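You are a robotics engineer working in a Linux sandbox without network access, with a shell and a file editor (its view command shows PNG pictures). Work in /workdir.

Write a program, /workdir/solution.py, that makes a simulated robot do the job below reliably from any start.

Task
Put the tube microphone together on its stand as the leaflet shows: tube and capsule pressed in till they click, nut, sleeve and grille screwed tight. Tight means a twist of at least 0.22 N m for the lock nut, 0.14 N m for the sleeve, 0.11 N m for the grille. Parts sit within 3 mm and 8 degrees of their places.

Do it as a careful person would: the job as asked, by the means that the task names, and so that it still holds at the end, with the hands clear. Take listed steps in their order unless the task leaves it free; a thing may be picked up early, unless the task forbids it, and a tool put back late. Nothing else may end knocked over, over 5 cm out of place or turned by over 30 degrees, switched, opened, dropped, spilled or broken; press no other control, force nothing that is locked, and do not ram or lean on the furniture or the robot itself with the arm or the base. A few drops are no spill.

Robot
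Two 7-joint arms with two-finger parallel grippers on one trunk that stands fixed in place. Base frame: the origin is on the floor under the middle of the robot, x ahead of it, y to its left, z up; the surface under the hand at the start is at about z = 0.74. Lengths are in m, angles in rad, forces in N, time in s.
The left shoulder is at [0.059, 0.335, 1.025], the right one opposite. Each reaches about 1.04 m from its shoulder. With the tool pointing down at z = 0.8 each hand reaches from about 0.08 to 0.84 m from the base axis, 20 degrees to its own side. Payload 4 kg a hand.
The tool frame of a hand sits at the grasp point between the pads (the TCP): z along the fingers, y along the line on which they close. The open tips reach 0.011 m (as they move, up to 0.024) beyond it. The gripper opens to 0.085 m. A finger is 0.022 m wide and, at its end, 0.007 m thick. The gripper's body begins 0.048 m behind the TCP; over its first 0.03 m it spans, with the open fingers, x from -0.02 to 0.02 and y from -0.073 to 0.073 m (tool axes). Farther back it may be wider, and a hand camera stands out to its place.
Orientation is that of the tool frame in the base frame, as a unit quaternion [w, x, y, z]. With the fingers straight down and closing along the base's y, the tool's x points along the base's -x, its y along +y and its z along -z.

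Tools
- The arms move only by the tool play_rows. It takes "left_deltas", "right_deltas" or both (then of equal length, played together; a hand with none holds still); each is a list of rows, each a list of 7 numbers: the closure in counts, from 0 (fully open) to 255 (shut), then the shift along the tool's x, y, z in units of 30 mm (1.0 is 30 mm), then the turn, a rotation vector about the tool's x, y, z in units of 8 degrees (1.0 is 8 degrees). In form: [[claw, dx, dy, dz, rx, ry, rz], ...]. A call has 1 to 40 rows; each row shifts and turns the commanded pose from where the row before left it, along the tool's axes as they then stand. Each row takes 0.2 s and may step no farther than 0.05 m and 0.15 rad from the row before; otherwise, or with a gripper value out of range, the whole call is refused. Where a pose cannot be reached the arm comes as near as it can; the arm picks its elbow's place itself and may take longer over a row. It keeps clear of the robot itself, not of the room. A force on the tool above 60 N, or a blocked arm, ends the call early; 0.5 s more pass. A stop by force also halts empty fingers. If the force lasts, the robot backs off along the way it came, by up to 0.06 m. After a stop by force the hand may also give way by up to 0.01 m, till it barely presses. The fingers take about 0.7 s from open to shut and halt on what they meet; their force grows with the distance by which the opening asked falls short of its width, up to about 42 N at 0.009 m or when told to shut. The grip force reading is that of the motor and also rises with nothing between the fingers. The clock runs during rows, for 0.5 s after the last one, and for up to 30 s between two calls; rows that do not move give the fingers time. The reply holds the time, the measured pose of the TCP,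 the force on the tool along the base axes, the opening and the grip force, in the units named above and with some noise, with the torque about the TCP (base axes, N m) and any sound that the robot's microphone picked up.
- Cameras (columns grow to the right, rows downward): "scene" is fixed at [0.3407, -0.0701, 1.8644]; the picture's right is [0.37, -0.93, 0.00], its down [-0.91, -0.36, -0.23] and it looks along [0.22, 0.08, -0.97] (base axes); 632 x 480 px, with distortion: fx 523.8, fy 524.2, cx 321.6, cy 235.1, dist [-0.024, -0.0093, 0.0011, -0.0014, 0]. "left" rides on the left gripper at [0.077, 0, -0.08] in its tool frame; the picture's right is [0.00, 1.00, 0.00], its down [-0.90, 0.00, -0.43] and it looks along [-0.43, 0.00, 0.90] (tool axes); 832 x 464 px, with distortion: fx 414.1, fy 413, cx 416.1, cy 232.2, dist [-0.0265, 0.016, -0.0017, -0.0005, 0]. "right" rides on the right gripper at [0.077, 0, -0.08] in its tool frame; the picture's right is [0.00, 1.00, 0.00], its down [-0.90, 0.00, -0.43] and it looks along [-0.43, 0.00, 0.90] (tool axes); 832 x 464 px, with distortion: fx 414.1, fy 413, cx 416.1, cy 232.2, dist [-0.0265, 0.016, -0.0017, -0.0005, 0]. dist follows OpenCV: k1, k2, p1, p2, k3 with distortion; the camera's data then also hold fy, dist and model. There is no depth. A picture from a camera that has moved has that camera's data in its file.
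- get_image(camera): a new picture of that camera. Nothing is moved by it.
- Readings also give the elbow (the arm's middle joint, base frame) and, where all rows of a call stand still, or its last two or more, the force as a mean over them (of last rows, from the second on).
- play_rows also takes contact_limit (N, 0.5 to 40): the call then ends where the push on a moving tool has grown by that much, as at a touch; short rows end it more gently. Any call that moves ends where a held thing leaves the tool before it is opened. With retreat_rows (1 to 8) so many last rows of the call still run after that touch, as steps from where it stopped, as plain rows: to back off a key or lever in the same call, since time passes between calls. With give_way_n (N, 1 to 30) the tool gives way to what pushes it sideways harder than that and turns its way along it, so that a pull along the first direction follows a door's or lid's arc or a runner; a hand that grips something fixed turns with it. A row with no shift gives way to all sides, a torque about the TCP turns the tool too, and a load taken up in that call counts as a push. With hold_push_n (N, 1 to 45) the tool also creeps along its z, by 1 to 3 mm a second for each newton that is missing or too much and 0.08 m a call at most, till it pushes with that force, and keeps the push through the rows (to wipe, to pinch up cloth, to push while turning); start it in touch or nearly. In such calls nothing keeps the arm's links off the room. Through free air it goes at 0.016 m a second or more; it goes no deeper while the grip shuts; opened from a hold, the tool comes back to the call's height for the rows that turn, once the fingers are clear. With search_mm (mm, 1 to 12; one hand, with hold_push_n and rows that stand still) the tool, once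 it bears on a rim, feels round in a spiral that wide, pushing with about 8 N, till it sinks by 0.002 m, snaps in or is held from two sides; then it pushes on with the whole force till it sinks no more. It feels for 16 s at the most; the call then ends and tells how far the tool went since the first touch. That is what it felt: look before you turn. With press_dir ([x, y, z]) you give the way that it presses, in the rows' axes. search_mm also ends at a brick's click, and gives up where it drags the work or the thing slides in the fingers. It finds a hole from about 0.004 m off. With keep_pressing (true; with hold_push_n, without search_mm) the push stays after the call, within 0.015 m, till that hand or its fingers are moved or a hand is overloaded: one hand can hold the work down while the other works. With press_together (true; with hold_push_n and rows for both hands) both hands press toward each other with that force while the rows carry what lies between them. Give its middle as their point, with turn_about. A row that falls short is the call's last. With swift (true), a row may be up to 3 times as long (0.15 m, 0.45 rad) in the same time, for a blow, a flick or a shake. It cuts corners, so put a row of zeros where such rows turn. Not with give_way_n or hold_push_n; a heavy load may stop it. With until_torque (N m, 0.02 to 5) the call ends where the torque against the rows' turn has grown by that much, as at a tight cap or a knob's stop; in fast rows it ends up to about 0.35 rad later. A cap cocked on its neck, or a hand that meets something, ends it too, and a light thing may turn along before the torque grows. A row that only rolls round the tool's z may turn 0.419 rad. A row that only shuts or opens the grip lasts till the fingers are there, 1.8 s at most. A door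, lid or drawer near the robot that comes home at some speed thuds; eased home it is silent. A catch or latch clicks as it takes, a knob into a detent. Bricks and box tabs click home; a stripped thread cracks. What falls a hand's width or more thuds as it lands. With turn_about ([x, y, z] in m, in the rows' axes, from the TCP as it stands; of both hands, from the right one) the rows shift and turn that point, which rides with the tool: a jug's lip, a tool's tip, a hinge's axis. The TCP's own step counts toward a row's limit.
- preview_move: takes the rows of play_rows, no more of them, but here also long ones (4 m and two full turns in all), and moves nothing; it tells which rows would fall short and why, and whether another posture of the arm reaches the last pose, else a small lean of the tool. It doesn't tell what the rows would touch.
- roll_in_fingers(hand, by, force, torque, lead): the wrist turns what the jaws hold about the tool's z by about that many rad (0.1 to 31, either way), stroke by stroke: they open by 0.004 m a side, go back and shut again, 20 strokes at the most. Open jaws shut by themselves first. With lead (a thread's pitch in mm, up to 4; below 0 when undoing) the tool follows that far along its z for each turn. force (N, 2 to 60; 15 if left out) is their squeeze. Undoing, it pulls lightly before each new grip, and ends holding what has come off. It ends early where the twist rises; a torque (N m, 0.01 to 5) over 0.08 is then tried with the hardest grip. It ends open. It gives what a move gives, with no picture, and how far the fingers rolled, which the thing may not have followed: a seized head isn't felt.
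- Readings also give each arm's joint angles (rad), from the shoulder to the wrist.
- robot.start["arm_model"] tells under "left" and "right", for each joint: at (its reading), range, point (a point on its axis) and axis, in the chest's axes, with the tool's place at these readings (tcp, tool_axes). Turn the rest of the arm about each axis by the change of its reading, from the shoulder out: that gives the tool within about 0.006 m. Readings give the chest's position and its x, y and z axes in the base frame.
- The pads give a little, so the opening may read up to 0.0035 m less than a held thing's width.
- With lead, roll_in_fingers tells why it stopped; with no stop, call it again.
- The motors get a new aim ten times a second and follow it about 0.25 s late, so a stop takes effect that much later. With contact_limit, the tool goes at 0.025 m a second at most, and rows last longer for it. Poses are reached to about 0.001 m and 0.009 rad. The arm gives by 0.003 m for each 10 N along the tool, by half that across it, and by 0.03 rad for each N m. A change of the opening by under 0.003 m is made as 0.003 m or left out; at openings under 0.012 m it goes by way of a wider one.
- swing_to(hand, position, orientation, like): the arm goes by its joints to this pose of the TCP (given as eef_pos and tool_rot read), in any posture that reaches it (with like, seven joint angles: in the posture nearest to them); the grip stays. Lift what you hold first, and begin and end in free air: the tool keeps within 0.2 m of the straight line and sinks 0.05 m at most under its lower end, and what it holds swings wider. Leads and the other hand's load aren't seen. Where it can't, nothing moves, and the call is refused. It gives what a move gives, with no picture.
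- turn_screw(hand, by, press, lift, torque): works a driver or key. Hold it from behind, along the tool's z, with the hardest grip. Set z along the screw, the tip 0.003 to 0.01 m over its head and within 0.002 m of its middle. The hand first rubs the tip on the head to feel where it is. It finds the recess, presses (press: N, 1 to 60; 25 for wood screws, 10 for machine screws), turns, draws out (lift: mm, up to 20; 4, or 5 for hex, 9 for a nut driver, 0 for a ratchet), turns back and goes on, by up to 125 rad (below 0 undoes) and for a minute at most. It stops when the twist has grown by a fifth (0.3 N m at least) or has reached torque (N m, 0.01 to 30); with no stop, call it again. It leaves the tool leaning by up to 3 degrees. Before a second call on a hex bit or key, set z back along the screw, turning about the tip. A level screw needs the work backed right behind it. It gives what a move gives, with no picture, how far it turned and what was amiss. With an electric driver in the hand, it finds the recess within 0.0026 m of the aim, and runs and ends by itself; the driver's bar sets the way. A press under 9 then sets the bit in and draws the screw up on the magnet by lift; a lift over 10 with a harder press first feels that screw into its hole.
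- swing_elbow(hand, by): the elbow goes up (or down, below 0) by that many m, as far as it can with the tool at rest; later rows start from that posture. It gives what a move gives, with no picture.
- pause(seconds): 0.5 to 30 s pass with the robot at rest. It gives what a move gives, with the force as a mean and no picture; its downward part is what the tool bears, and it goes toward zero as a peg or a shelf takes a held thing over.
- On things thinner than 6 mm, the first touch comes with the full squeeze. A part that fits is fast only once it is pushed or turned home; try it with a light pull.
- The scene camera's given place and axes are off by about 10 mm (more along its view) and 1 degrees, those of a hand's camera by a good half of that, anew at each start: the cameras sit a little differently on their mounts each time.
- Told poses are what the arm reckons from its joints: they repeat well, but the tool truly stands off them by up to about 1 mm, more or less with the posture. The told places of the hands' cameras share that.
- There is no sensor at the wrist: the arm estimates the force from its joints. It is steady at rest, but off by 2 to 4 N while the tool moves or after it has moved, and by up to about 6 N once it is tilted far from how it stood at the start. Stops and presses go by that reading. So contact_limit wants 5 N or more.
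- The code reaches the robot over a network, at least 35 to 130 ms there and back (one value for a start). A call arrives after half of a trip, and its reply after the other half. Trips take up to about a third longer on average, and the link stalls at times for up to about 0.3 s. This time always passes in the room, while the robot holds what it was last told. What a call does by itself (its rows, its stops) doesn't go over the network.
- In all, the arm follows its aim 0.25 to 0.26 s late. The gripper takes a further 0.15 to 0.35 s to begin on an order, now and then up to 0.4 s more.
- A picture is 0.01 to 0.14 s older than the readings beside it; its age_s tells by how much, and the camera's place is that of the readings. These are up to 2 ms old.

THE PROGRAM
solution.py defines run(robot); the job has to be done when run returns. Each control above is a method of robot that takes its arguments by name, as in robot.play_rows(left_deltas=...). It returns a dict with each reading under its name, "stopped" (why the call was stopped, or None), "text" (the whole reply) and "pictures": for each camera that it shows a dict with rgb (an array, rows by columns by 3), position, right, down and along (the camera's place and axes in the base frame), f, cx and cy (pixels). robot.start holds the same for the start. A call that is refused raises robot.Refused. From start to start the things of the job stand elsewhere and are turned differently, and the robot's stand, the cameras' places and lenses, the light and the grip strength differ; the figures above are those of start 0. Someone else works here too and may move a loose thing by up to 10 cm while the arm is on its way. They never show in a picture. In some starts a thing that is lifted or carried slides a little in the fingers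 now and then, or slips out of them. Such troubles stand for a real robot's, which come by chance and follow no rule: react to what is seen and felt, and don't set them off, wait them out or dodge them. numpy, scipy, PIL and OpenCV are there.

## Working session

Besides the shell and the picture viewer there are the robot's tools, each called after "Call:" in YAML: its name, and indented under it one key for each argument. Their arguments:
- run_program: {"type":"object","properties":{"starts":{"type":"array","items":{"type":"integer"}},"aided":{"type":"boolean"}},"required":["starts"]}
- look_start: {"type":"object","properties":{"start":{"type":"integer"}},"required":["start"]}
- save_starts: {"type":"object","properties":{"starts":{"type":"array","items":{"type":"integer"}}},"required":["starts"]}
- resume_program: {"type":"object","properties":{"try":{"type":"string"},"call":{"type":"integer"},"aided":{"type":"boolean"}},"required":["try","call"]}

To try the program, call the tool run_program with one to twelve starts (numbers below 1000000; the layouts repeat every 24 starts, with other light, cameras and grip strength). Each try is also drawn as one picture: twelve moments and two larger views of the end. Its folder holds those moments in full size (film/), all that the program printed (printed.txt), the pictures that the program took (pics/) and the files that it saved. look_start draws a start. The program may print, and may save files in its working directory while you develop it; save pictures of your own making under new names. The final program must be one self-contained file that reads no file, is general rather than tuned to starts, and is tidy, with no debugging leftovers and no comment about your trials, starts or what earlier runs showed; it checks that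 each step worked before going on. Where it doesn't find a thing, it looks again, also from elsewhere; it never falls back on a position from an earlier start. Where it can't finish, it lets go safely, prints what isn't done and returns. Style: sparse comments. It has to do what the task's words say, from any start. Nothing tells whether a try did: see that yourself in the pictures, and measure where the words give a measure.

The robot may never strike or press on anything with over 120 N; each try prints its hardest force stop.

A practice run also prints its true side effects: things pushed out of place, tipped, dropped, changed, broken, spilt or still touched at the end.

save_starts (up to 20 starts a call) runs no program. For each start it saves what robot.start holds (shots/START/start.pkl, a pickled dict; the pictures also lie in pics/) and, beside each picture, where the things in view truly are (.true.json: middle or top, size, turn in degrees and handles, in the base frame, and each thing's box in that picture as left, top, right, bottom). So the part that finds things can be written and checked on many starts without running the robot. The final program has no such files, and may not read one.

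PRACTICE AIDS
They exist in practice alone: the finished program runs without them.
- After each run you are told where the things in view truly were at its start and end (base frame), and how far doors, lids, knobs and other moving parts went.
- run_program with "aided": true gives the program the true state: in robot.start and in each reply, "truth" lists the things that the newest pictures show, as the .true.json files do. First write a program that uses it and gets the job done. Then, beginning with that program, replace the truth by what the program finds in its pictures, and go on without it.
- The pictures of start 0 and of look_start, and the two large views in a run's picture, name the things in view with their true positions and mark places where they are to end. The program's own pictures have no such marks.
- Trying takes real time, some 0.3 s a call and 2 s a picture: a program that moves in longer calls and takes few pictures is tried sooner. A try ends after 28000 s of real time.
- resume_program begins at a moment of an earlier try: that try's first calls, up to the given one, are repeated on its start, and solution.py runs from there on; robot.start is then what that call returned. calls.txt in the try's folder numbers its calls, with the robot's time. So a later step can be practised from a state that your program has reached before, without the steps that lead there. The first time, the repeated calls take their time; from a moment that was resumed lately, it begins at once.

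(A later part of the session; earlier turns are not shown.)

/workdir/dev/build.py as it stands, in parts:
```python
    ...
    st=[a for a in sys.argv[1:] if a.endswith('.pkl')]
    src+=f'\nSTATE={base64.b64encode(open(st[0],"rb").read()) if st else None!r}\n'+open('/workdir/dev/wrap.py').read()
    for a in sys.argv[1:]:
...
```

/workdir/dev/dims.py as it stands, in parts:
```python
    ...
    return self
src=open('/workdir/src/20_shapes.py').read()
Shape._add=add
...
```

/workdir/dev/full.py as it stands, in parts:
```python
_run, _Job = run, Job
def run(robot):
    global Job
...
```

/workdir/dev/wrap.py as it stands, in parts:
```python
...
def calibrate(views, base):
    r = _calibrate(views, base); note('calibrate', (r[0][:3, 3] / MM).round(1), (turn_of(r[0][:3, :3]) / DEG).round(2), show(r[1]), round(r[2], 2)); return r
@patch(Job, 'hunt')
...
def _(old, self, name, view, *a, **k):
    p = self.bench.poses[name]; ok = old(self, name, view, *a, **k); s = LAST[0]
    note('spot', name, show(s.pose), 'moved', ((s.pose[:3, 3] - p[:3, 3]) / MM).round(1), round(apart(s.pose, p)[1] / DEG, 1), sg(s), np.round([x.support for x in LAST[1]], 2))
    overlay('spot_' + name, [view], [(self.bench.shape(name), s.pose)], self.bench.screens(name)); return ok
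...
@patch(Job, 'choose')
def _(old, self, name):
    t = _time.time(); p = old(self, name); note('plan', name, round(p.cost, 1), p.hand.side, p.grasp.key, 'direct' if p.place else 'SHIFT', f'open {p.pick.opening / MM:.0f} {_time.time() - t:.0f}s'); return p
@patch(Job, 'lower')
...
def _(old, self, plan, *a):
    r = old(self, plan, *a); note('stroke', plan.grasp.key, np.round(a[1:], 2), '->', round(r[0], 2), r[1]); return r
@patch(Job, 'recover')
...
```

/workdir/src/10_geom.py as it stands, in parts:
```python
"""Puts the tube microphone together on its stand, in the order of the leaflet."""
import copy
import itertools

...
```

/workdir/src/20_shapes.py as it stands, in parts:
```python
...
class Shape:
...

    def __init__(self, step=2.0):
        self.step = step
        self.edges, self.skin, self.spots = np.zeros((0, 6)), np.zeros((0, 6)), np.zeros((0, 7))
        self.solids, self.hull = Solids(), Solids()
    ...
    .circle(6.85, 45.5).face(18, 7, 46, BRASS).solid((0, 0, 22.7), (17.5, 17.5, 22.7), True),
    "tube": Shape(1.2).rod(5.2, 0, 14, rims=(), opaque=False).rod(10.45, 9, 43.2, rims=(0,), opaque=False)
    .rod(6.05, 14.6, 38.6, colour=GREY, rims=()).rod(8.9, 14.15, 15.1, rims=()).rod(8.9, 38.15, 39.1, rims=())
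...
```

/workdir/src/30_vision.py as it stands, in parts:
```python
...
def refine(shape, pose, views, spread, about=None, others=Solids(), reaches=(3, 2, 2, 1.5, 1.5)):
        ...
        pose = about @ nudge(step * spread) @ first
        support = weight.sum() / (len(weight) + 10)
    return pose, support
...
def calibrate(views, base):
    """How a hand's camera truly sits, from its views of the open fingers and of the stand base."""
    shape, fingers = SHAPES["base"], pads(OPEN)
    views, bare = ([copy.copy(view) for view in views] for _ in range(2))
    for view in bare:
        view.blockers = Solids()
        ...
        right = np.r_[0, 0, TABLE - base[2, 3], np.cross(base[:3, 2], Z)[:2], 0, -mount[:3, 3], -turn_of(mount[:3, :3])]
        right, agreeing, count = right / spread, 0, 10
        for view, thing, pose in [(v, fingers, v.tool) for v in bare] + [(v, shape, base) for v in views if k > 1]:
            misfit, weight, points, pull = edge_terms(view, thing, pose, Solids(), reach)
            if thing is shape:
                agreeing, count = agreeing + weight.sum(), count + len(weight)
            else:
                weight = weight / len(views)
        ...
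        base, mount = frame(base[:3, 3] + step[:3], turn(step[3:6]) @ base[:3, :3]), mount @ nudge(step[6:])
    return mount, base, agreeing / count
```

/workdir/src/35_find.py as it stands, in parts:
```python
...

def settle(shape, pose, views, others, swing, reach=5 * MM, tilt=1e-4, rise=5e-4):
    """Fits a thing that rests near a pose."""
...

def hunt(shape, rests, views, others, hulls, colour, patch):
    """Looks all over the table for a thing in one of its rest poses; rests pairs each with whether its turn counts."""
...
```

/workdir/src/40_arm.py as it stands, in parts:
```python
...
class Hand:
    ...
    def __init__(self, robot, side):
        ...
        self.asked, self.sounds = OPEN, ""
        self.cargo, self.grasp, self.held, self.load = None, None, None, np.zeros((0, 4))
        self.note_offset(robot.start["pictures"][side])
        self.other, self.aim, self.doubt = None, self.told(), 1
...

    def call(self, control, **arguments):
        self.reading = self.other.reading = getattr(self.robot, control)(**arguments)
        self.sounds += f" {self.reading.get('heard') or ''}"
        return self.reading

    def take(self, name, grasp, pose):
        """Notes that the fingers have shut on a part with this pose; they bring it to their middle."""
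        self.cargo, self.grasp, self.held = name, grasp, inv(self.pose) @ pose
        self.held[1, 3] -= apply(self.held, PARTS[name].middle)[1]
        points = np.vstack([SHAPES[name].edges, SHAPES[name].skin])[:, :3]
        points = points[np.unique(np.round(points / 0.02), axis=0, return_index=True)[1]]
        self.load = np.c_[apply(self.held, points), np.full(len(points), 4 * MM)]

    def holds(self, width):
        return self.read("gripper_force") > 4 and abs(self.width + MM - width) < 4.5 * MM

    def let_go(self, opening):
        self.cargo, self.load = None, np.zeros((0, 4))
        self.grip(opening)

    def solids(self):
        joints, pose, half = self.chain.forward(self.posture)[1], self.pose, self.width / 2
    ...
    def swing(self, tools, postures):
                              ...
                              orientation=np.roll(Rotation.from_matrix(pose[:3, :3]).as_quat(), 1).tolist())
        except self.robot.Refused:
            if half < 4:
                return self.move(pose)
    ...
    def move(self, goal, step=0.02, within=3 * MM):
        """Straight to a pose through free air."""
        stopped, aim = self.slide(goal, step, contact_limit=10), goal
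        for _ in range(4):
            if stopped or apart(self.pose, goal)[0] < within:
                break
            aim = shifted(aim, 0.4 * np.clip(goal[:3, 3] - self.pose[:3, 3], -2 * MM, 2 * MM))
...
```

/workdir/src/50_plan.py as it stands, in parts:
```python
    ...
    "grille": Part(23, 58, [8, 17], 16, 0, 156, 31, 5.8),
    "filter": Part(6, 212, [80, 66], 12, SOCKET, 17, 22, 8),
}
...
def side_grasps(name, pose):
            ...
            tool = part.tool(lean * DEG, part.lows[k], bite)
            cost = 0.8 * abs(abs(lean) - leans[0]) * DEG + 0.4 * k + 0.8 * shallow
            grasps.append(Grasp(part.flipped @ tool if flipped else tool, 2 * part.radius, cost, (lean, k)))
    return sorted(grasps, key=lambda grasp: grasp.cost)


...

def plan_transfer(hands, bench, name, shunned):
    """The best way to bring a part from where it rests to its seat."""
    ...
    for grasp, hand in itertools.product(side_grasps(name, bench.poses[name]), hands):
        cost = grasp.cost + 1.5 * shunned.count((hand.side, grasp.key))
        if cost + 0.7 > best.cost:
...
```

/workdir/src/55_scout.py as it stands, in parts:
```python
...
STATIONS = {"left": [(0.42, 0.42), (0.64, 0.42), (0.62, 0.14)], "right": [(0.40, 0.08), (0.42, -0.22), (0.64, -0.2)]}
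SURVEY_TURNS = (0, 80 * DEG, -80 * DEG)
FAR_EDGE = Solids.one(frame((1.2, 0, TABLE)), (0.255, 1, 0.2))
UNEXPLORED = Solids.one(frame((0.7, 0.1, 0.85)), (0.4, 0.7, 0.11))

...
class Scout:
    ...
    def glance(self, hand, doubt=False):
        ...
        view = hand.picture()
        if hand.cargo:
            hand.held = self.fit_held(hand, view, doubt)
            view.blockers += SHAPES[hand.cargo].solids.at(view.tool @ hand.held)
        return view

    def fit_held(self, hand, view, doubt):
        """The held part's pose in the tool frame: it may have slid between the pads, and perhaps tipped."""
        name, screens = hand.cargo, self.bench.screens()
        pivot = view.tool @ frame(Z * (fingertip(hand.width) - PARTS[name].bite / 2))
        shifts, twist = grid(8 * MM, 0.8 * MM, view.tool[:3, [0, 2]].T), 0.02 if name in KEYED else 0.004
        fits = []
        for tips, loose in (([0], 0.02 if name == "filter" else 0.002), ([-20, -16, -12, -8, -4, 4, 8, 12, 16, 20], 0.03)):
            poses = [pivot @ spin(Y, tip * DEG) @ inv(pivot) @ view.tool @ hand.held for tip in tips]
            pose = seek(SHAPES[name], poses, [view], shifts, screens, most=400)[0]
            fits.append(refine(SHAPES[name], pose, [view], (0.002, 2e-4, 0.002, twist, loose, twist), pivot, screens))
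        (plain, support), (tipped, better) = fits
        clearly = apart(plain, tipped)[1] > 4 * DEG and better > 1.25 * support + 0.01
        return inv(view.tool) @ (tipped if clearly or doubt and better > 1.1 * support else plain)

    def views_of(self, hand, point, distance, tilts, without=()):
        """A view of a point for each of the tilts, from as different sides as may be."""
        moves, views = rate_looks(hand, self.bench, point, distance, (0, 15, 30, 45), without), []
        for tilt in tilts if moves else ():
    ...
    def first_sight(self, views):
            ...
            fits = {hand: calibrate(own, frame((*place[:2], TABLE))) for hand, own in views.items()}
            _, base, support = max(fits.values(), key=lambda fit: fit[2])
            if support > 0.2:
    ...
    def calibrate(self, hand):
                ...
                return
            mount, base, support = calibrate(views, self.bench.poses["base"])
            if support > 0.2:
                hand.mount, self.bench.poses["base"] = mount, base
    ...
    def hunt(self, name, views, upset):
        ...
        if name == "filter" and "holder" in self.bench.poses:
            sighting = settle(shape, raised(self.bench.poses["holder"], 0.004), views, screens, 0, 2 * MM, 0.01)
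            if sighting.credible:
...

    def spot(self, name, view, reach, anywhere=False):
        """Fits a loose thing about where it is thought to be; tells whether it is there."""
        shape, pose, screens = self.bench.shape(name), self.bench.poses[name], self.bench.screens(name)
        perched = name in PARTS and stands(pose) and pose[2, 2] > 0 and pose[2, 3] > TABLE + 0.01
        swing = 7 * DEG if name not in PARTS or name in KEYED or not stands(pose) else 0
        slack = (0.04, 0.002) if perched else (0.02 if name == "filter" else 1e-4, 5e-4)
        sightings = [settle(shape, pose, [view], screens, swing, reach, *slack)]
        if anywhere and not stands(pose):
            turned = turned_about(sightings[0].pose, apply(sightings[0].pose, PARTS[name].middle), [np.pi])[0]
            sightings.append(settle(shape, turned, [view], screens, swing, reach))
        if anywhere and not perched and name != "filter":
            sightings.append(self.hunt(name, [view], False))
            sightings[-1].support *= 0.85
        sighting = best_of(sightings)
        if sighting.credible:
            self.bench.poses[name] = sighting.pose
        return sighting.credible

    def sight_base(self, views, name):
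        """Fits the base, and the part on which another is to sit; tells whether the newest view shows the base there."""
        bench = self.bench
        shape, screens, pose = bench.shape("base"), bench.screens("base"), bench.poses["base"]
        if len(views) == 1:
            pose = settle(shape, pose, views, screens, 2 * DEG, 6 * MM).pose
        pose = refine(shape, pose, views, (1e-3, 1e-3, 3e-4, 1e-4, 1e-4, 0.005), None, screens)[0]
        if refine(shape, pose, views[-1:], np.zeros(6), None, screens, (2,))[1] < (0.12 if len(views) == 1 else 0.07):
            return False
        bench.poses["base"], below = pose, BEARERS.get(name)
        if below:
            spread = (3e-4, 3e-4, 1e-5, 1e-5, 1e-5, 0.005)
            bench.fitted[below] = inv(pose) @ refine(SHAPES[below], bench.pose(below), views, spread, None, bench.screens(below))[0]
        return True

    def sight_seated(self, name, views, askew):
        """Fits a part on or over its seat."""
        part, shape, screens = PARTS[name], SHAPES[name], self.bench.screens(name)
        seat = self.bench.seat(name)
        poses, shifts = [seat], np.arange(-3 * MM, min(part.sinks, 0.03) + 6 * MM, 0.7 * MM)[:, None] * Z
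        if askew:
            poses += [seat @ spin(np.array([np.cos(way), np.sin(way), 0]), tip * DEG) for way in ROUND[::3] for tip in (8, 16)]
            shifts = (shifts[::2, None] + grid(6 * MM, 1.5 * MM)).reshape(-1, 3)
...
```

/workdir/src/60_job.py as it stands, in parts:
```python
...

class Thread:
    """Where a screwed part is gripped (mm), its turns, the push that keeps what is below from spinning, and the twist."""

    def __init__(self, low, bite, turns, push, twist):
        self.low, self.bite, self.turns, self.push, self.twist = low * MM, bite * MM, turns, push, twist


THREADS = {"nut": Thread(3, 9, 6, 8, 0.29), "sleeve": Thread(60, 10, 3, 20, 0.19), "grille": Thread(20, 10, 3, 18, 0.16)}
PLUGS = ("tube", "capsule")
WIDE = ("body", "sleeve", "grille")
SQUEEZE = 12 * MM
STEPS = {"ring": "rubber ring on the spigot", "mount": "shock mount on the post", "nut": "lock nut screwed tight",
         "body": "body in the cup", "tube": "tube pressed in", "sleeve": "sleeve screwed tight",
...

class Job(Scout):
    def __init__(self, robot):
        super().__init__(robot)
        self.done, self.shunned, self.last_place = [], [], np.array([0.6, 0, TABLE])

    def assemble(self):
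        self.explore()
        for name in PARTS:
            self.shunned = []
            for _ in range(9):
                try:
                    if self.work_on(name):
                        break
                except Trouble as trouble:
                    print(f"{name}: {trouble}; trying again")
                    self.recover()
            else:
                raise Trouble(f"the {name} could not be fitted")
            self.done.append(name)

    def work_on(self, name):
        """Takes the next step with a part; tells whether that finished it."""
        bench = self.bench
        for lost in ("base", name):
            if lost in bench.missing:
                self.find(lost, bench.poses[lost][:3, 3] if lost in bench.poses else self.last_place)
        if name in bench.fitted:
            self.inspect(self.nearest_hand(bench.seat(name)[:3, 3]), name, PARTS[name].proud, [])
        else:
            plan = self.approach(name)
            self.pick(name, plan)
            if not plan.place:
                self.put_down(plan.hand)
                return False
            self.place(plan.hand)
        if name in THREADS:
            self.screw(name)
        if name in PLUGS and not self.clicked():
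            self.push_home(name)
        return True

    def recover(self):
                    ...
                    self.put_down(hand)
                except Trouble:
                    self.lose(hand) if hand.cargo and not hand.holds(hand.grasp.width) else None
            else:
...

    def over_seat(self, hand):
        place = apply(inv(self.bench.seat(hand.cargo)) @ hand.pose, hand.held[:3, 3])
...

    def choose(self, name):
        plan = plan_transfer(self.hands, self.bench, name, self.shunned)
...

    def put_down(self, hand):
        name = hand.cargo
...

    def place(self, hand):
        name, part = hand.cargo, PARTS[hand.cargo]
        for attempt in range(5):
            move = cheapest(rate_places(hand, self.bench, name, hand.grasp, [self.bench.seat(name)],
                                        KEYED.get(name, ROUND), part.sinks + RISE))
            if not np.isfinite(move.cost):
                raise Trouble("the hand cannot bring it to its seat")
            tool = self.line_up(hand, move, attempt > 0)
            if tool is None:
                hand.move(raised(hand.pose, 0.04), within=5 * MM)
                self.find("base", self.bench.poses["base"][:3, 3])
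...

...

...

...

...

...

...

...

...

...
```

```bash
cd /workdir/dev && python3 - <<'E'
from sv import *
for s in range(100,124):
    d=glob.glob(f'/workdir/runs/0[12][90]_start{s}')[0]
    out,T=pickle.load(open(d+'/survey.pkl','rb'))
    f=T['pop filter']; h=[v for k,v in T.items() if 'holder' in k or 'block' in k or 'rack' in k][0]
    print(s,f['centre'],f['yaw'],f['tilt'],h['yaw'],end=' | ')
print(list(T))
E
cd ..; python3 dev/lg.py 022_start0 "." 40 | cut -c1-140
```

```text
100 [0.717, -0.184, 0.851] -87.0 0 -87.0 | 101 [0.861, -0.139, 0.851] -91.0 0 -91.0 | 102 [0.657, -0.14, 0.851] -54.0 0 -54.0 | 103 [0.762, -0.103, 0.851] -59.0 0 -59.0 | 104 [0.79, -0.153, 0.851] -86.0 0 -86.0 | 105 [0.823, -0.186, 0.851] -93.0 0 -93.0 | 106 [0.664, -0.189, 0.851] -91.0 0 -91.0 | 107 [0.669, -0.179, 0.851] -67.0 0 -67.0 | 108 [0.725, -0.182, 0.851] -99.0 0 -99.0 | 109 [0.775, -0.25, 0.851] -114.0 0 -114.0 | 110 [0.75, -0.18, 0.851] -90.0 0 -90.0 | 111 [0.775, -0.096, 0.851] -99.0 0 -99.0 | 112 [0.727, -0.156, 0.851] -85.0 0 -85.0 | 113 [0.731, -0.119, 0.851] -92.0 0 -92.0 | 114 [0.639, -0.171, 0.851] -77.0 0 -77.0 | 115 [0.7, -0.13, 0.851] -90.0 0 -90.0 | 116 [0.822, -0.123, 0.851] -105.0 0 -105.0 | 117 [0.758, -0.163, 0.851] -101.0 0 -101.0 | 118 [0.73, -0.177, 0.851] -83.0 0 -83.0 | 119 [0.639, -0.153, 0.851] -83.0 0 -83.0 | 120 [0.763, -0.168, 0.851] -94.0 0 -94.0 | 121 [0.752, -0.197, 0.851] -94.0 0 -94.0 | 122 [0.698, -0.111, 0.851] -97.0 0 -97.0 | 123 [0.774, -0.084, 0.851] -80.0 0 -80.0 | ['stand base', 'rubber ring', 'shock mount', 'microphone body', 'pop filter', 'lock nut', 'vacuum tube', 'sleeve', 'capsule', 'grille', 'microphone leaflet', 'parts holder']
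 calibrate [-3.3 -3.9 -1.7] [-0.92 0.56 0.1 ] [681.6 35.3 740.3] z=[0 0 1.] hx=-101.1 0.54
 calibrate [0 0.3 -7.8] [0.71 -0.26 0.39] [680.9 37. 740.9] hx=-100.9 0.55
 hunt holder [762.4 -167.8 741.5] z=[0 0 1.] hx=-4.1 sup 0.50 col 0.94
 hunt filter [761.3 -167.7 745.4] z=[-0.003 0.001 1. ] hx=-4.1 sup 0.58 col 0.72
 hunt leaflet [837.8 93.4 740.1] hx=-0.2 sup 0.48 col 0.89
 hunt sleeve [718.7 -341.8 763.2] z=[-0.589 0.808 0 ] hx=-57.3 sup 0.46 col 0.93
 hunt ring [587.9 285.3 740.5] z=[0 0 1.] hx=0.0 sup 0.63 col 0.90
 hunt mount [693.5 339.4 740.8] z=[0 0 1.] hx=-28.4 sup 0.44 col 0.93
 hunt body [872.7 444.2 740.8] hx=-0.0 sup 0.42 col 0.92
 hunt grille [528.8 30.2 763.9] z=[-0.195 0.981 0 ] hx=101.2 sup 0.51 col 0.93
 hunt capsule [535.4 -212.9 753.1] z=[0.331 0.944 0 ] hx=76.0 sup 0.34 col 0.77
 hunt tube [492. -162.1 751.5] z=[0.958 0.286 0 ] hx=-169.2 sup 0.30 col 0.90
 hunt nut [571.8 169.3 740.6] z=[0 0 1.] hx=-0.0 sup 0.35 col 0.99
 calibrate [-0.4 0.1 -7.7] [0.6 -0.11 0.29] [682. 37.4 740.8] z=[0 0 1.] hx=-100.8 0.19
 hunt base [714.5 128.4 740.8] z=[0 0 1.] hx=-101.8 sup 0.55 col 0.91
 calibrate [0.8 -0.3 -6.5] [0.61 -0.44 0.72] [715.3 129.1 739.2] z=[0 0 1.] hx=-102.4 0.58
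 calibrate [-3.7 -4.1 -1.4] [-1.01 0.59 -0.22] [714.1 126.2 740.1] z=[0 0 1.] hx=-101.8 0.57
#45 == ring real 163s
 plan ring 1.0 left (-10, 0) direct open 52 0s
 hunt ring [588.2 284.8 740.4] hx=-0.0 sup 0.67 col 0.95
 spot ring [588.5 284.8 740.8] z=[0 0 1.] hx=0.0 moved [0.6 -0.4 0.2] 0.0 sup 0.68 col 0.94 [np.float64(0.68), np.float64(0.57)]
 plan ring 0.8 left (10, 0) direct open 52 0s
 hunt ring [588.2 284.8 740.7] hx=0.0 sup 0.57 col 0.94
 spot ring [588.3 284.8 741.3] z=[0 0 1.] hx=0.0 moved [-0.1 0 0.5] 0.0 sup 0.61 col 0.94 [np.float64(0.61), np.float64(0.49)]
 plan ring 0.8 left (10, 0) direct open 52 0s
 spot ring [588.4 284.7 741.2] hx=0.0 moved [0 -0.2 -0.1] 0.0 sup 0.48 col 0.94 [np.float64(0.48)]
#56 RECOVER the fingers did not shut on it
#58 == ring real 183s
 plan ring 1.0 left (20, 0) direct open 52 1s
 hunt ring [588.2 284.6 740.8] z=[0 0 1.] hx=-0.0 sup 0.72 col 0.94
 spot ring [588.2 284.6 741.7] z=[0 0 1.] hx=0.0 moved [-0.2 0 0.5] 0.0 sup 0.76 col 0.94 [np.float64(0.76), np.float64(0.62)]
 plan ring 0.9 left (-10, 0) direct open 52 0s
 hunt ring [588. 284.8 740.4] z=[0 0 1.] hx=-0.0 sup 0.61 col 0.95
 spot ring [587.8 285.6 741.6] z=[0 0 1.] hx=-0.0 moved [-0.4 1. -0.1] 0.0 sup 0.64 col 0.94 [np.float64(0.64), np.float64(0.52)]
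 plan ring 0.8 left (-10, 0) direct open 52 0s
 spot ring [587.7 285.3 741.4] z=[0 0 1.] hx=-0.0 moved [-0.1 -0.3 -0.2] 0.0 sup 0.59 col 0.96 [np.float64(0.59)]
#68 RECOVER the fingers did not shut on it
#71 == ring real 202s
 plan ring 0.9 left (-20, 0) direct open 52 0s
 hunt ring [588.2 284.5 740.4] z=[0 0 1.] hx=0.0 sup 0.70 col 0.95
```

```bash
cd /workdir && cp -r src /tmp/src_022 && python3 - <<'E'
import sys; sys.path.insert(0,'dev')
from sub import *
# shapes: faintness
sub('src/20_shapes.py','''    def __init__(self, step=2.0):
        self.step = step
''','''    def __init__(self, step=2.0, contrast=1.0):
        self.step, self.contrast = step, contrast
''')
sub('src/20_shapes.py','"tube": Shape(1.2).rod(','"tube": Shape(1.2, 0.55).rod(')
sub('src/30_vision.py','support = weight.sum() / (len(weight) + 10)','support = weight.sum() / (len(weight) + 10) / shape.contrast')
sub('src/30_vision.py','''        right, agreeing, count = right / spread, 0, 10
''','''        right, supports = right / spread, []
''')
sub('src/30_vision.py','''                agreeing, count = agreeing + weight.sum(), count + len(weight)
''','''                supports.append((weight.sum(), len(weight) + 3))
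''')
sub('src/30_vision.py','''    return mount, base, agreeing / count
''','''    agreeing, count = np.transpose(supports)
    return mount, base, agreeing.sum() / count.sum(), agreeing[-1] / count[-1]
''')
sub('src/30_vision.py','''from its views of the open fingers and of the stand base."""''','''from its views of the open fingers and of the stand base.

    Also gives the base's pose, and how well it fits in all the views and in the last.
    """''')
between('src/35_find.py','def settle(','def hunt(','''def settle(shape, pose, views, others, swing, reach=5 * MM, tilt=1e-4, rise=2e-4):
    """Fits a thing that rests near a pose."""
    middle, size = extent(shape)
    poses = yaws(pose, apply(pose, middle), swing, min(4 * MM / size, 7 * DEG))
    pose = seek(shape, poses, views, grid(reach, max(reach / 5, MM)), others, sigma=max(reach / (3 * MM), 1.5))[0]
    if reach > 5 * MM:
        poses = yaws(pose, apply(pose, middle), min(swing, 2 * MM / size), min(2 * MM / size, 3.5 * DEG))
        pose = seek(shape, poses, views, grid(reach / 4, reach / 12), others)[0]
    spread = (0.004, 0.004, rise, tilt, tilt, 0.08 if swing else 1e-4)
    pose, support = refine(shape, pose, views, spread, frame(apply(pose, middle)), others)
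    return Sighting(pose, support, colour_match(shape, pose, views, others)[0])


def tube_way_round(pose, view):
    """The tube's pose, turned end for end if the darker end with the glass shoulders is not its top."""
    middle, axis = apply(pose, Z * 26.6 * MM), pose[:3, 2]
    sight = unit(view.pose[:3, 3] - middle)
    if abs(dot(sight, axis)) > 0.5:
        return pose
    along, across = np.meshgrid(np.arange(-27, 27.1, 0.5), np.arange(-12, 12.1, 0.5), indexing="ij")
    points = middle + (along[..., None] * axis + across[..., None] * unit(np.cross(axis, sight))) * MM
    light = np.log(lookup(view.rgb, view.pixels(points)).mean(2) + 4)
    lines = sum(np.abs(np.gradient(np.gradient(light, axis=k), axis=k)) for k in (0, 1))

    def like_top(out):
        core, shoulders = (abs(out - 20) < 5) & (abs(across) < 6), (abs(out - 22) < 2.6) & (abs(abs(across) - 8.8) < 1.8)
        return np.log(lines[shoulders].mean() + 1e-6) - 2 * np.percentile(light[core], 30)

    return pose if like_top(along) >= like_top(-along) else turned_about(pose, middle, [np.pi])[0]


''')
# arm
between('src/40_arm.py','    def call(self, control','    def let_go','''    def call(self, control, **arguments):
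        try:
            self.reading = self.other.reading = getattr(self.robot, control)(**arguments)
        except self.robot.Refused as refusal:
            raise Trouble(f"{control} was refused: {refusal}") from None
        self.sounds = self.other.sounds = f"{self.sounds}{self.reading.get('heard') or ''}"
        return self.reading

    def take(self, name, grasp, pose):
        """Notes that the fingers have shut on a part with this pose; they bring it to their middle."""
        self.cargo, self.grasp, self.held = name, grasp, inv(self.pose) @ pose
        self.held[1, 3] -= apply(self.held, PARTS[name].middle)[1]
        self.gripped, self.down = self.held, -self.pose[2, :3]
        points = np.vstack([SHAPES[name].edges, SHAPES[name].skin])[:, :3]
        points = points[np.unique(np.round(points / 0.02), axis=0, return_index=True)[1]]
        self.load = np.c_[apply(self.held, points), np.full(len(points), 4 * MM)]

    def holds(self, width):
        return self.read("gripper_force") > 1.2 and abs(self.width + MM - width) < 4.5 * MM

''')
sub('src/40_arm.py','''        self.cargo, self.grasp, self.held, self.load = None, None, None, np.zeros((0, 4))
''','''        self.cargo, self.grasp, self.load = None, None, np.zeros((0, 4))
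        self.held, self.gripped, self.down = None, None, None
''')
sub('src/40_arm.py','''        except self.robot.Refused:
            if half < 4:''','''        except Trouble:
            if half < 4:''')
sub('src/40_arm.py','''        """Straight to a pose through free air."""
''','''        """Straight to a pose through free air."""
        off, askew = apart(self.pose, goal)
        if off < min(within, MM) and askew < 0.015:
            return
''')
# plans
sub('src/50_plan.py','''"filter": Part(6, 212, [80, 66], 12, SOCKET, 17, 22, 8),''','''"filter": Part(6, 212, [80, 66], 12, SOCKET, 17, 22, 16),''')
sub('src/50_plan.py','''            cost = 0.8 * abs(abs(lean) - leans[0]) * DEG + 0.4 * k + 0.8 * shallow
''','''            cost = 0.8 * abs(abs(lean) - leans[0]) * DEG + 0.4 * k + 0.8 * shallow
            if lean < -40:  # the camera would hang below the hand, and see little of the seat
                cost += 2 if name == "filter" else 0.7
''')
s=open('src/50_plan.py').read()
s=s.replace('name, shunned):','name, dislike):').replace('1.5 * shunned.count((hand.side, grasp.key))','dislike[hand.side, grasp.key]')
open('src/50_plan.py','w').write(s)
sub('src/10_geom.py','import copy\n','import collections\nimport copy\n')
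# scout
between('src/55_scout.py','    def fit_held(','    def views_of(','''    def fit_held(self, hand, view, doubt):
        """The held part's pose in the tool frame. It may have slid the way its weight pulled, or any way if in doubt."""
        shape, screens, axes = SHAPES[hand.cargo], self.bench.screens(), view.tool[:3, :3]
        pulls, hand.down = unit(np.linspace(hand.down, -axes[2], 4) * (1, 0, 1)), -axes[2]
        slides = (pulls[:, None] * np.arange(1.5, 9, 0.5)[:, None] * MM).reshape(-1, 3)
        slides = grid(6 * MM, 0.6 * MM, (X, Z)) if doubt else slides
        poses = [view.tool @ hand.gripped]
        poses.append(seek(shape, poses, [view], slides @ axes.T, screens, most=400)[0])
        spread = np.array([6e-4, 3e-4, 6e-4, 0.002, 0.002, 0.002]) * shape.contrast
        if hand.cargo in KEYED:
            spread[5] = 0.02
        (kept, support), (slid, better) = (refine(shape, pose, [view], spread, view.tool, screens) for pose in poses)
        if better > 1.12 * support + 0.01 and apart(kept, slid)[0] > MM:
            hand.gripped, kept = inv(view.tool) @ poses[1], slid
        return inv(view.tool) @ kept

''')
sub('src/55_scout.py','''        if hand.cargo:
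            hand.held = self.fit_held(hand, view, doubt)
''','''        if hand.cargo:
            hand.held = hand.held if hand.cargo == "filter" else self.fit_held(hand, view, doubt)
''')
sub('src/55_scout.py','_, base, support = max(fits.values()','_, base, support, _ = max(fits.values()')
sub('src/55_scout.py','''            mount, base, support = calibrate(views, self.bench.poses["base"])
            if support > 0.2:''','''            mount, base, support, latest = calibrate(views, self.bench.poses["base"])
            if support > 0.2 and latest > 0.4 * support:''')
between('src/55_scout.py','    def spot(self','    def sight_seated(','''    def spot(self, name, view, reach, anywhere=False):
        """Fits a loose thing about where it is thought to be; tells whether it is there."""
        shape, pose, screens = self.bench.shape(name), self.bench.poses[name], self.bench.screens(name)
        if name == "filter" and self.in_holder():
            self.spot("holder", view, reach)
            self.bench.poses[name] = pose = raised(self.bench.poses["holder"], FILTER_FOOT)
            return settle(shape, pose, [view], screens, 0, 2 * MM, 0.01).credible
        perched = name in PARTS and apply(pose, shape.edges[:, :3])[:, 2].min() > TABLE + 0.009
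        swing = 7 * DEG if name not in PARTS or name in KEYED or not stands(pose) else 0
        sightings = [settle(shape, pose, [view], screens, swing, reach, *(0.04, 0.002) * int(perched))]
        if anywhere:
            middle = apply(sightings[0].pose, PARTS[name].middle)
            if not stands(pose) and name != "tube":
                sightings.append(settle(shape, turned_about(sightings[0].pose, middle, [np.pi])[0], [view], screens, swing, reach))
            other = self.hunt(name, [view], False)
            if other.credible and not perched and norm(apply(other.pose, PARTS[name].middle) - middle) > 5 * MM:
                sightings.append(Sighting(other.pose, 0.85 * other.support, other.colour))
        sighting = best_of(sightings)
        if sighting.credible:
            self.bench.poses[name] = sighting.pose
        return sighting.credible

    def in_holder(self):
        poses = self.bench.poses
        return "holder" in poses and stands(poses["filter"]) and apart(poses["holder"], poses["filter"])[0] < 0.012

    def sight_base(self, views, name):
        """Fits the base, and the part on which another is to sit; tells whether the newest view shows the base there."""
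        bench = self.bench
        shape, screens, pose = bench.shape("base"), bench.screens("base"), bench.poses["base"]
        if len(views) == 1:
            pose = seek(shape, [pose], views, grid(6 * MM, MM), screens, 2)[0]
        spread = (1e-3, 1e-3, 3e-4, 1e-4, 1e-4, 0.006 if name in ("mount", "nut", "filter") else 1e-4)
        pose = refine(shape, pose, views, spread, None, screens, (4, 3, 2, 2, 1.5, 1.5))[0]
        if refine(shape, pose, views[-1:], np.zeros(6), None, screens, (2,))[1] < (0.12 if len(views) == 1 else 0.07):
            return False
        bench.poses["base"], below = pose, BEARERS.get(name)
        if below:
            spread = (3e-4, 3e-4, 1e-5, 1e-5, 1e-5, 0.005)
            bench.fitted[below] = inv(pose) @ refine(SHAPES[below], bench.pose(below), views, spread, None, bench.screens(below))[0]
        return True

''')
sub('src/55_scout.py','''            sighting = settle(shape, raised(self.bench.poses["holder"], 0.004), views, screens, 0, 2 * MM, 0.01)''','''            sighting = settle(shape, raised(self.bench.poses["holder"], FILTER_FOOT), views, screens, 0, 2 * MM, 0.01)''')
sub('src/55_scout.py','''SURVEY_TURNS = (0, 80 * DEG, -80 * DEG)
''','''SURVEY_TURNS = (0, 80 * DEG, -80 * DEG)
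FILTER_FOOT = 4 * MM
''')
E
grep -n "seated" runs/022_start18/log.txt | cut -c1-110 | head -12
```

```text
177:  seated ring [-0.1  0.1 -1.6] z=[-0.001  0.001  1.   ] hx=-0.0 sup 0.38 col 0.94 1 False
222:  seated mount [-0.   0.3  0.4] z=[-0.001  0.003  1.   ] hx=-0.6 sup 0.26 col 0.93 1 False
257:  seated nut [-0.4  0.1  8.8] z=[-0.001  0.001  1.   ] hx=-0.0 sup 0.27 col 0.93 1 False
340:  seated nut [-0.3  0.2  2.6] z=[-0.002  0.     1.   ] hx=0.0 sup 0.37 col 0.97 2 False
385:  seated nut [-0.2 -0.4  1.3] z=[-0.    -0.001  1.   ] hx=-0.0 sup 0.34 col 0.95 1 False
420:  seated body [-0.4  0.1  0.9] z=[-0.002  0.001  1.   ] hx=-0.0 sup 0.38 col 0.94 1 False
640:  seated tube [-0.2  0.  -1.1] z=[0.    0.001 1.   ] hx=0.0 sup 0.30 col 0.86 1 False
678:  seated sleeve [-0.   0.9  3.1] z=[-0.002  0.004  1.   ] hx=-0.0 sup 0.48 col 0.87 1 False
746:  seated sleeve [-0.7  0.2  1.1] z=[-0.004  0.006  1.   ] hx=0.0 sup 0.44 col 0.93 1 False
830:  seated capsule [-0.1  0.1  0.7] z=[0.    0.003 1.   ] hx=0.0 sup 0.22 col 0.89 1 False
868:  seated grille [-0.  -0.3  4.1] z=[-0.002 -0.003  1.   ] hx=-0.0 sup 0.26 col 0.90 1 False
925:  seated grille [-0.7 -0.3  0.4] z=[-0.003  0.001  1.   ] hx=-0.0 sup 0.39 col 0.90 1 False
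```

```bash
cd /workdir && python3 - <<'E'
import sys; sys.path.insert(0,'dev')
from sub import *
f='src/60_job.py'
between(f,'class Thread:','STEPS = {','''class Thread:
    """Where a screwed part is gripped (mm), its turns, the push that keeps what is below from spinning, and its twist."""

    def __init__(self, low, bite, turns, push, twist):
        self.low, self.bite, self.turns, self.push, self.twist = low * MM, bite * MM, turns, push, twist


THREADS = {"nut": Thread(4, 8, 6, 4, 0.22), "sleeve": Thread(60, 10, 3, 19, 0.14), "grille": Thread(20, 10, 3, 17, 0.11)}
PLUGS = ("tube", "capsule")
WIDE = ("body", "sleeve", "grille")
SQUEEZE, HOME = 12 * MM, 2.5 * MM
''')
between(f,'class Job(Scout):','    def over_seat(','''class Job(Scout):
    def __init__(self, robot):
        super().__init__(robot)
        self.done, self.last_place = [], np.array([0.6, 0, TABLE])
        self.dislike = collections.Counter()

    def assemble(self):
        self.explore()
        for name in PARTS:
            self.dislike.clear()
            for _ in range(9):
                try:
                    if self.work_on(name):
                        break
                except Trouble as trouble:
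                    print(f"{name}: {trouble}; trying again")
                    self.recover()
            else:
                raise Trouble(f"the {name} could not be fitted")
            self.done.append(name)

    def work_on(self, name):
        """Takes the next step with a part; tells whether that finished it."""
        bench, holding = self.bench, [hand for hand in self.hands if hand.cargo]
        for lost in ("base", name):
            if lost in bench.missing:
                self.find(lost, bench.poses[lost][:3, 3] if lost in bench.poses else self.last_place)
        if name in bench.fitted:
            self.inspect(self.nearest_hand(bench.seat(name)[:3, 3]), name, PARTS[name].proud)
        elif holding:
            self.place(holding[0])
        else:
            plan = self.approach(name)
            self.pick(name, plan)
            if not plan.place:
                self.put_down(plan.hand)
                return False
            self.place(plan.hand)
        if name in THREADS:
            self.screw(name)
        if name in PLUGS and not self.clicked():
            self.push_home(name)
        return True

    def recover(self):
        """Gets the hands free, with whatever they still hold put down."""
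        for hand in self.hands:
            if hand.cargo and hand.holds(hand.grasp.width):
                hand.slide(raised(hand.pose, 0.03 + PARTS[hand.cargo].sinks * self.over_seat(hand)), contact_limit=15)
                with contextlib.suppress(Trouble):
                    self.put_down(hand)
                    continue
            if hand.cargo and not hand.holds(hand.grasp.width):
                self.lose(hand)
            if not hand.cargo and hand.side not in self.parked:
                hand.grip(max(hand.asked, hand.width + 0.012 * hand.holds(hand.width)))
                hand.slide(backed(hand.pose, 0.05), contact_limit=15)

''')
between(f,'    def choose(self','    def put_down(','''    def choose(self, name, earlier):
        dislike = self.dislike.copy()
        if earlier:
            dislike[earlier.hand.side, earlier.grasp.key] -= 0.5
        plan = plan_transfer(self.hands, self.bench, name, dislike)
        if plan.cost > 3.5:
            shift = plan_shift(self.hands, self.bench, name, dislike)
            plan = shift if shift.cost + 1.5 < plan.cost else plan
        if not np.isfinite(plan.cost):
            self.bench.missing.add(name)
            raise Trouble("no way to grip it")
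        return plan

    def confirm(self, name, view, reach, anywhere=False):
        if not self.spot(name, view, reach, anywhere):
            self.bench.missing.add(name)
            raise Trouble("it is not where it was")

    def middle_of(self, name):
        return apply(self.bench.poses[name], PARTS[name].middle)

    def orient_tube(self):
        """Looks at the tube from straight above, where its two ends can be told apart."""
        middle = self.middle_of("tube")
        for view in self.views_of(self.nearest_hand(middle), middle, 0.2, (0,), ("tube",)):
            self.confirm("tube", view, 8 * MM, anywhere=True)
            self.bench.poses["tube"] = tube_way_round(self.bench.poses["tube"], view)
        return middle

    def approach(self, name):
        """Plans how to take a part, and plans again from a close look until the plan stands."""
        plan, oriented_at = None, np.zeros(3)
        for looks in range(5):
            if name == "tube" and norm(self.middle_of(name) - oriented_at) > 0.015:
                plan, oriented_at = None, self.orient_tube()
                continue
            earlier, plan = plan, self.choose(name, plan)
            hand, stand_off = plan.hand, backed(plan.pick.tool, STAND_OFF)
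            hand.grip(plan.pick.opening)
            off, askew = apart(hand.pose, stand_off)
            if not earlier or off > 0.02 or askew > 0.2:
                self.go(hand, stand_off, plan.pick.posture)
            if earlier and (off < 0.05 and askew < 0.7 or looks > 2):
                return plan
            view = hand.picture()
            self.confirm(name, view, 8 * MM, anywhere=True)
            for other, pose in list(self.bench.poses.items()):
                if other not in (name, "base") and SHAPES[other].hull.at(pose).distance(self.middle_of(name)) < 0.07:
                    self.spot(other, view, 3 * MM)
        raise Trouble("it does not stay in one place")

    def pick(self, name, plan):
        hand, poses, width = plan.hand, self.bench.poses, plan.grasp.width
        grasp = Grasp(inv(level(poses[name])) @ plan.pick.tool, width, 0, plan.grasp.key)
        hand.move(backed(plan.pick.tool, STAND_OFF / 2))
        self.confirm(name, hand.picture(), 3 * MM)
        tool = level(poses[name]) @ grasp.tool
        self.dislike[hand.side, grasp.key] += 1.5
        if hand.slide(tool, step=0.01, contact_limit=8):
            raise Trouble("the hand touched something on its way")
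        hand.move(tool, within=0.8 * MM)
        hand.grip(width - (4 * MM if name == "ring" or grasp.key[0] == "ends" else SQUEEZE))
        if not hand.holds(width):
            hand.grip(plan.pick.opening)
            raise Trouble("the fingers did not shut on it")
        self.dislike[hand.side, grasp.key] -= 1.5
        hand.take(name, grasp, level(poses.pop(name)))
        if hand.slide(raised(hand.pose, 0.05), step=0.008, contact_limit=30):
            raise Trouble(f"it could not be lifted: {hand.reading['stopped']}")

''')
between(f,'    def place(self','    def line_up(','''    def place(self, hand):
        name, part = hand.cargo, PARTS[hand.cargo]
        for attempt in range(6 if name == "filter" else 3):
            move = cheapest(rate_places(hand, self.bench, name, hand.grasp, [self.bench.seat(name)],
                                        KEYED.get(name, ROUND), part.sinks + RISE))
            if not np.isfinite(move.cost):
                raise Trouble("the hand cannot bring it to its seat")
            tool = self.line_up(hand, move, attempt > 0)
            if tool is None:
                hand.move(raised(hand.pose, 0.04), within=5 * MM)
                self.find("base", self.bench.poses["base"][:3, 3])
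            elif self.feel_in(hand, tool, attempt):
                break
            else:
                hand.move(raised(tool, part.sinks + RISE), within=5 * MM)
        else:
            self.dislike[hand.side, hand.grasp.key] += 1
            raise Trouble("it does not go onto its seat")
        if name in PLUGS and not self.clicked() or name == "filter":
            self.press(hand, 25 if name in PLUGS else 18)
        if not hand.holds(hand.grasp.width):
            raise Trouble("it has left the fingers")
        self.bench.fitted[name] = inv(self.bench.poses["base"]) @ self.bench.seat(name)
        hand.let_go(move.opening)
        hand.move(backed(hand.pose, 0.05), within=5 * MM)
        self.inspect(hand, name, part.proud if name in (*THREADS, *PLUGS) else HOME, hand.picture())

''')
sub(f,'''        hand.sounds = ""

''','''        hand.sounds = hand.other.sounds = ""

''')
between(f,'    def inspect(self','    # ------------------------------------------------------------ pressing','''    def inspect(self, hand, name, proud, view=None):
        """Makes sure by sight that a part is on its seat, no higher than so much; looks again if a first view says no."""
        bench = self.bench
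        if view and self.accept(name, self.sight_seated(name, [view], False), proud):
            return
        views = self.views_of(hand, apply(bench.seat(name), PARTS[name].middle), 0.2, (45, 45), (name,))
        if not views or not self.sight_base(views[:1], name):
            bench.missing.add("base")
            raise Trouble("the base is not where it was")
        sightings = [self.sight_seated(name, views, askew) for askew in (False, True)]
        if any(self.accept(name, sighting, proud) for sighting in sightings):
            return
        del bench.fitted[name]
        self.last_place, sighting = bench.seat(name)[:3, 3], best_of(sightings)
        if sighting.credible:
            bench.poses[name] = sighting.pose
        else:
            bench.missing.add(name)
        raise Trouble("it is not on its seat")

    def accept(self, name, sighting, proud):
        """If a sighting shows a part on its seat, notes how it sits there."""
        seat = self.bench.seat(name)
        off = inv(seat) @ sighting.pose
        if not sighting.credible or norm(off[:2, 3]) > 3 * MM or off[2, 3] > proud or off[2, 2] < np.cos(5 * DEG):
            return False
        play = frame(off[:3, 3] * ((1, 1, 0) if name in ("mount", "body") else (0, 0, name in THREADS)))
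        self.bench.fitted[name] = inv(self.bench.poses["base"]) @ seat @ play @ spin(Z, heading(off[:3, 0]) * (name == "mount"))
        return True

''')
sub(f,'''        return any(sound in hand.sounds for hand in self.hands for sound in ("snap", "click"))''','''        return any(sound in self.hands[0].sounds for sound in ("snap", "click"))''')
sub(f,'self.inspect(hand, name, 1.5 * MM, [hand.picture()])\n        if not','self.inspect(hand, name, HOME, hand.picture())\n        if not')
between(f,'    def screw(self','def run(','''    def screw(self, name):
        """Runs a part down its thread, and goes on until it has twice borne more than its twist."""
        thread = THREADS[name]
        plan = plan_strokes(self.hands, self.bench, name, thread.low, thread.bite)
        if not np.isfinite(plan.cost):
            raise Trouble("no hand can turn it")
        hand = plan.hand
        self.go(hand, backed(plan.pick.tool, 0.05), plan.pick.posture)
        hand.grip(plan.pick.opening)
        if not self.sight_base([hand.picture()], None):
            self.bench.missing.add("base")
            raise Trouble("the base is not where it was")
        start = self.bench.seat(name) @ plan.grasp.tool
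        if hand.slide(start, step=0.01, contact_limit=8):
            raise Trouble("the hand touched something on its way")
        left, tight = thread.turns * 2 * np.pi + 0.8, 0
        while tight < 2:
            if left < -2 * np.pi * thread.turns:
                raise Trouble("it does not get tight")
            most = 0.4 if tight else left if left > 0 else 1.5 - left
            turned, twist = self.stroke(plan, start, most, thread.push + 3 * (left < -3))
            left, tight = left - max(turned, 0.3), tight + 1 if twist > thread.twist + 0.035 else 0
        hand.move(backed(start, 0.05), within=5 * MM)
        self.inspect(hand, name, HOME, hand.picture())

    def stroke(self, plan, start, most, push):
        """Grips, turns while pushing down, lets go and turns back. Gives the angle and the twist borne at its end.

        The torque reading is only steady at rest, so the twist is taken as its drop when the fingers open.
        """
        hand, local, width = plan.hand, plan.grasp.tool, plan.grasp.width
        fastest, angle, still = 0.14 if plan.grasp.key else 0.4, min(most, plan.place), [np.zeros(6)]

        def arc(by, speed):
            rows = int(abs(by) / speed) + 1
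            return [orbit(local, by / rows)] * rows

        hand.move(start, within=0.8 * MM)
        forth = still * 6 + arc(0.15 - angle, fastest) + arc(-0.15, 0.06) + still * 3
        hand.play(forth, [width - SQUEEZE] * len(forth), hold_push_n=push, press_dir=(-start[2, :3]).tolist(), until_torque=0.6)
        borne, gripping = hand.read("wrist_torque")[2], hand.holds(width)
        hand.grip(plan.pick.opening)
        hand.lose_aim()
        twist = borne - hand.read("wrist_torque")[2]
        turned = (0.5 - heading((local @ inv(start) @ hand.pose @ inv(local))[:3, 0])) % (2 * np.pi) - 0.5
        hand.play(hand.steps_to(start @ nudge(orbit(local, -turned)), 0.01) + arc(turned, fastest))
        if not gripping:
            raise Trouble("the fingers did not shut on it")
        return turned, twist

    def finish(self):
        """Leaves the hands empty and clear."""
        self.recover()
        for hand in self.hands:
            if hand.cargo:
                hand.slide(raised(hand.pose, TABLE - hand.pose[2, 3]), step=0.01, contact_limit=6)
                hand.let_go(hand.grasp.width + 0.012)
                hand.slide(backed(hand.pose, 0.05), contact_limit=10)
            with contextlib.suppress(Trouble):
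                self.park(hand)


''')
sub(f,'except (Trouble, robot.Refused) as trouble:','except Trouble as trouble:')
sub('src/10_geom.py','import copy\n','import contextlib\nimport copy\n')
# harness
w='dev/wrap.py'
sub(w,'''def _(old, self, name):
    t = _time.time(); p = old(self, name);''','''def _(old, self, name, e):
    t = _time.time(); p = old(self, name, e);''')
sub(w,"'->', round(r[0], 2), r[1])","'->', round(r[0], 2), round(r[1], 2))")
sub(w,"p = self.bench.poses[name]; ok = old(self, name, view, *a, **k); s = LAST[0]","p = self.bench.poses[name]; ok = old(self, name, view, *a, **k); s = LAST[0]\n    if name == 'filter' and self.in_holder(): note('spot filter in holder', ok, round(SUP[-1], 2)); overlay('spot_filter', [view], [(SHAPES[name], self.bench.poses[name])], self.bench.screens(name)); return ok")
sub(w,"np.round([x.support for x in LAST[1]], 2)","[round(float(x.support), 2) for x in LAST[1]]")
sub(w,"round(r[2], 2)); return r","np.round(r[2:], 2)); return r")
open(w,'a').write('''_twr = tube_way_round
def tube_way_round(p, v):
    q = _twr(p, v); note('tube way', 'kept' if q is p else 'FLIPPED'); return q
''')
E
python3 dev/build.py dev/full.py && python3 -c "
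import runpy; runpy.run_path('solution.py')" && cd dev && cat > t16.py <<'E'
from t13 import *
class B:
    def screens(s): return Solids()
class J: bench=B()
class H: pass
for n,name,key,w in CASES:
    try: v=runview('022_start18',n,mount)
    except ValueError: continue
    v.blockers=fingers(v,w); out=[]
    for fake in (0,3,5):
        h=H(); h.cargo=name; g=nominal(name,key); h.down=unit(np.array([0.26*np.sign(key[0]),0,1])); h.gripped=shifted(g,-h.down*fake*MM)
        r=Scout.fit_held(J(),h,v,False); out.append(((r[:3,3]-g[:3,3])/MM).round(1))
    print(n,name,*out)
E
python3 t16.py
```

```text
351 tube [-1.   0.   3.9] [-1.   0.   3.9] [-0.8  0.   3.4]
353 tube [ 2.3 -0.1  0.5] [ 3.3 -0.1 -0.7] [ 4.4 -0.1 -1.9]
355 tube [-1.1  0.1  3.8] [-1.1  0.1  3.8] [-0.8  0.1  3.5]
358 tube [-1.1  0.1  3.8] [-1.1  0.1  3.8] [-0.9  0.1  3.5]
414 tube [-0.  -0.2  0.2] [-0.  -0.2  0.2] [-0.  -0.2  0.2]
416 tube [ 0.1 -0.1  0. ] [-1.8 -0.2  2.4] [ 0.1 -0.1  0. ]
418 tube [ 0.1 -0.1  0.2] [ 0.1 -0.1  0.2] [ 0.1 -0.1  0.2]
516 capsule [ 0.2 -0.1  0.2] [ 0.  -0.2  0.5] [ 0.  -0.2  0.5]
518 capsule [ 0.1 -0.2  0.3] [ 0.6 -0.2 -0.4] [-0.2 -0.2  0.7]
521 capsule [ 0.2 -0.2  0.2] [ 2.2 -0.1 -2.1] [ 2.7 -0.1 -2.8]
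526 capsule [ 0.5 -0.1 -0.1] [-0.4 -0.1  1.1] [-0.4 -0.1  1.1]
```

```bash
cd /workdir && python3 - <<'E'
import sys; sys.path.insert(0,'dev')
from sub import *
sub('src/60_job.py','''            raise Trouble(f"it could not be lifted: {hand.reading['stopped']}")
''','''            raise Trouble(f"it could not be lifted: {hand.reading['stopped']}")
        if not stands(hand.pose @ hand.held):
            self.glance(hand)
''')
E
python3 dev/build.py dev/full.py
```

```text
(no output)
```

Call:
run_program:
  starts: [0]

```text
start 0: the program ran to its end; ended at 3230 s after 1163 calls; force stops 0; side effects: none; picture: runs/023_start0/film.png
truly, at the start (base frame, m): stand base middle [0.68, 0.024, 0.768], turned 169.0 degrees; rubber ring middle [0.588, 0.286, 0.745], turned -42.0 degrees; shock mount middle [0.708, 0.333, 0.751], turned -118.0 degrees; microphone body middle [0.872, 0.446, 0.763], turned 77.0 degrees; pop filter middle [0.763, -0.168, 0.851], turned -94.0 degrees; lock nut middle [0.572, 0.17, 0.749], turned 61.0 degrees; vacuum tube middle [0.52, -0.154, 0.75], turned 16.0 degrees; sleeve middle [0.694, -0.308, 0.763], turned 126.0 degrees; capsule middle [0.541, -0.2, 0.752], turned -109.0 degrees; grille middle [0.524, 0.059, 0.763], turned 101.0 degrees
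truly, at the end (base frame, m): stand base middle [0.684, 0.022, 0.768], turned 167.0 degrees; shock mount middle [0.686, 0.019, 0.787], turned 164.0 degrees; microphone body middle [0.691, 0.035, 0.803], turned 140.0 degrees; pop filter middle [0.63, 0.064, 0.763], turned 0.0 degrees; lock nut middle [0.672, -0.028, 0.797], turned -3.0 degrees; sleeve middle [0.691, 0.035, 0.861], turned 31.0 degrees; grille middle [0.691, 0.035, 0.925], turned -160.0 degrees
ring: the fingers did not shut on it; trying again
sleeve: it does not get tight; trying again
grille: it does not get tight; trying again
grille: it does not get tight; trying again
grille: it does not get tight; trying again
grille: it does not get tight; trying again
filter: it is not on its seat; trying again
filter: it is not on its seat; trying again
filter: it is not on its seat; trying again
filter: the hand cannot bring it to its seat; trying again
filter: the hand cannot bring it to its seat; trying again
filter: the hand cannot bring it to its seat; trying again
filter: the hand cannot bring it to its seat; trying again
filter: the hand cannot bring it to its seat; trying again
filter: the hand cannot bring it to its seat; trying again
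Stopped: the filter could not be fitted
Not done: pop filter in its socket
calls 1156 real 3891s
```

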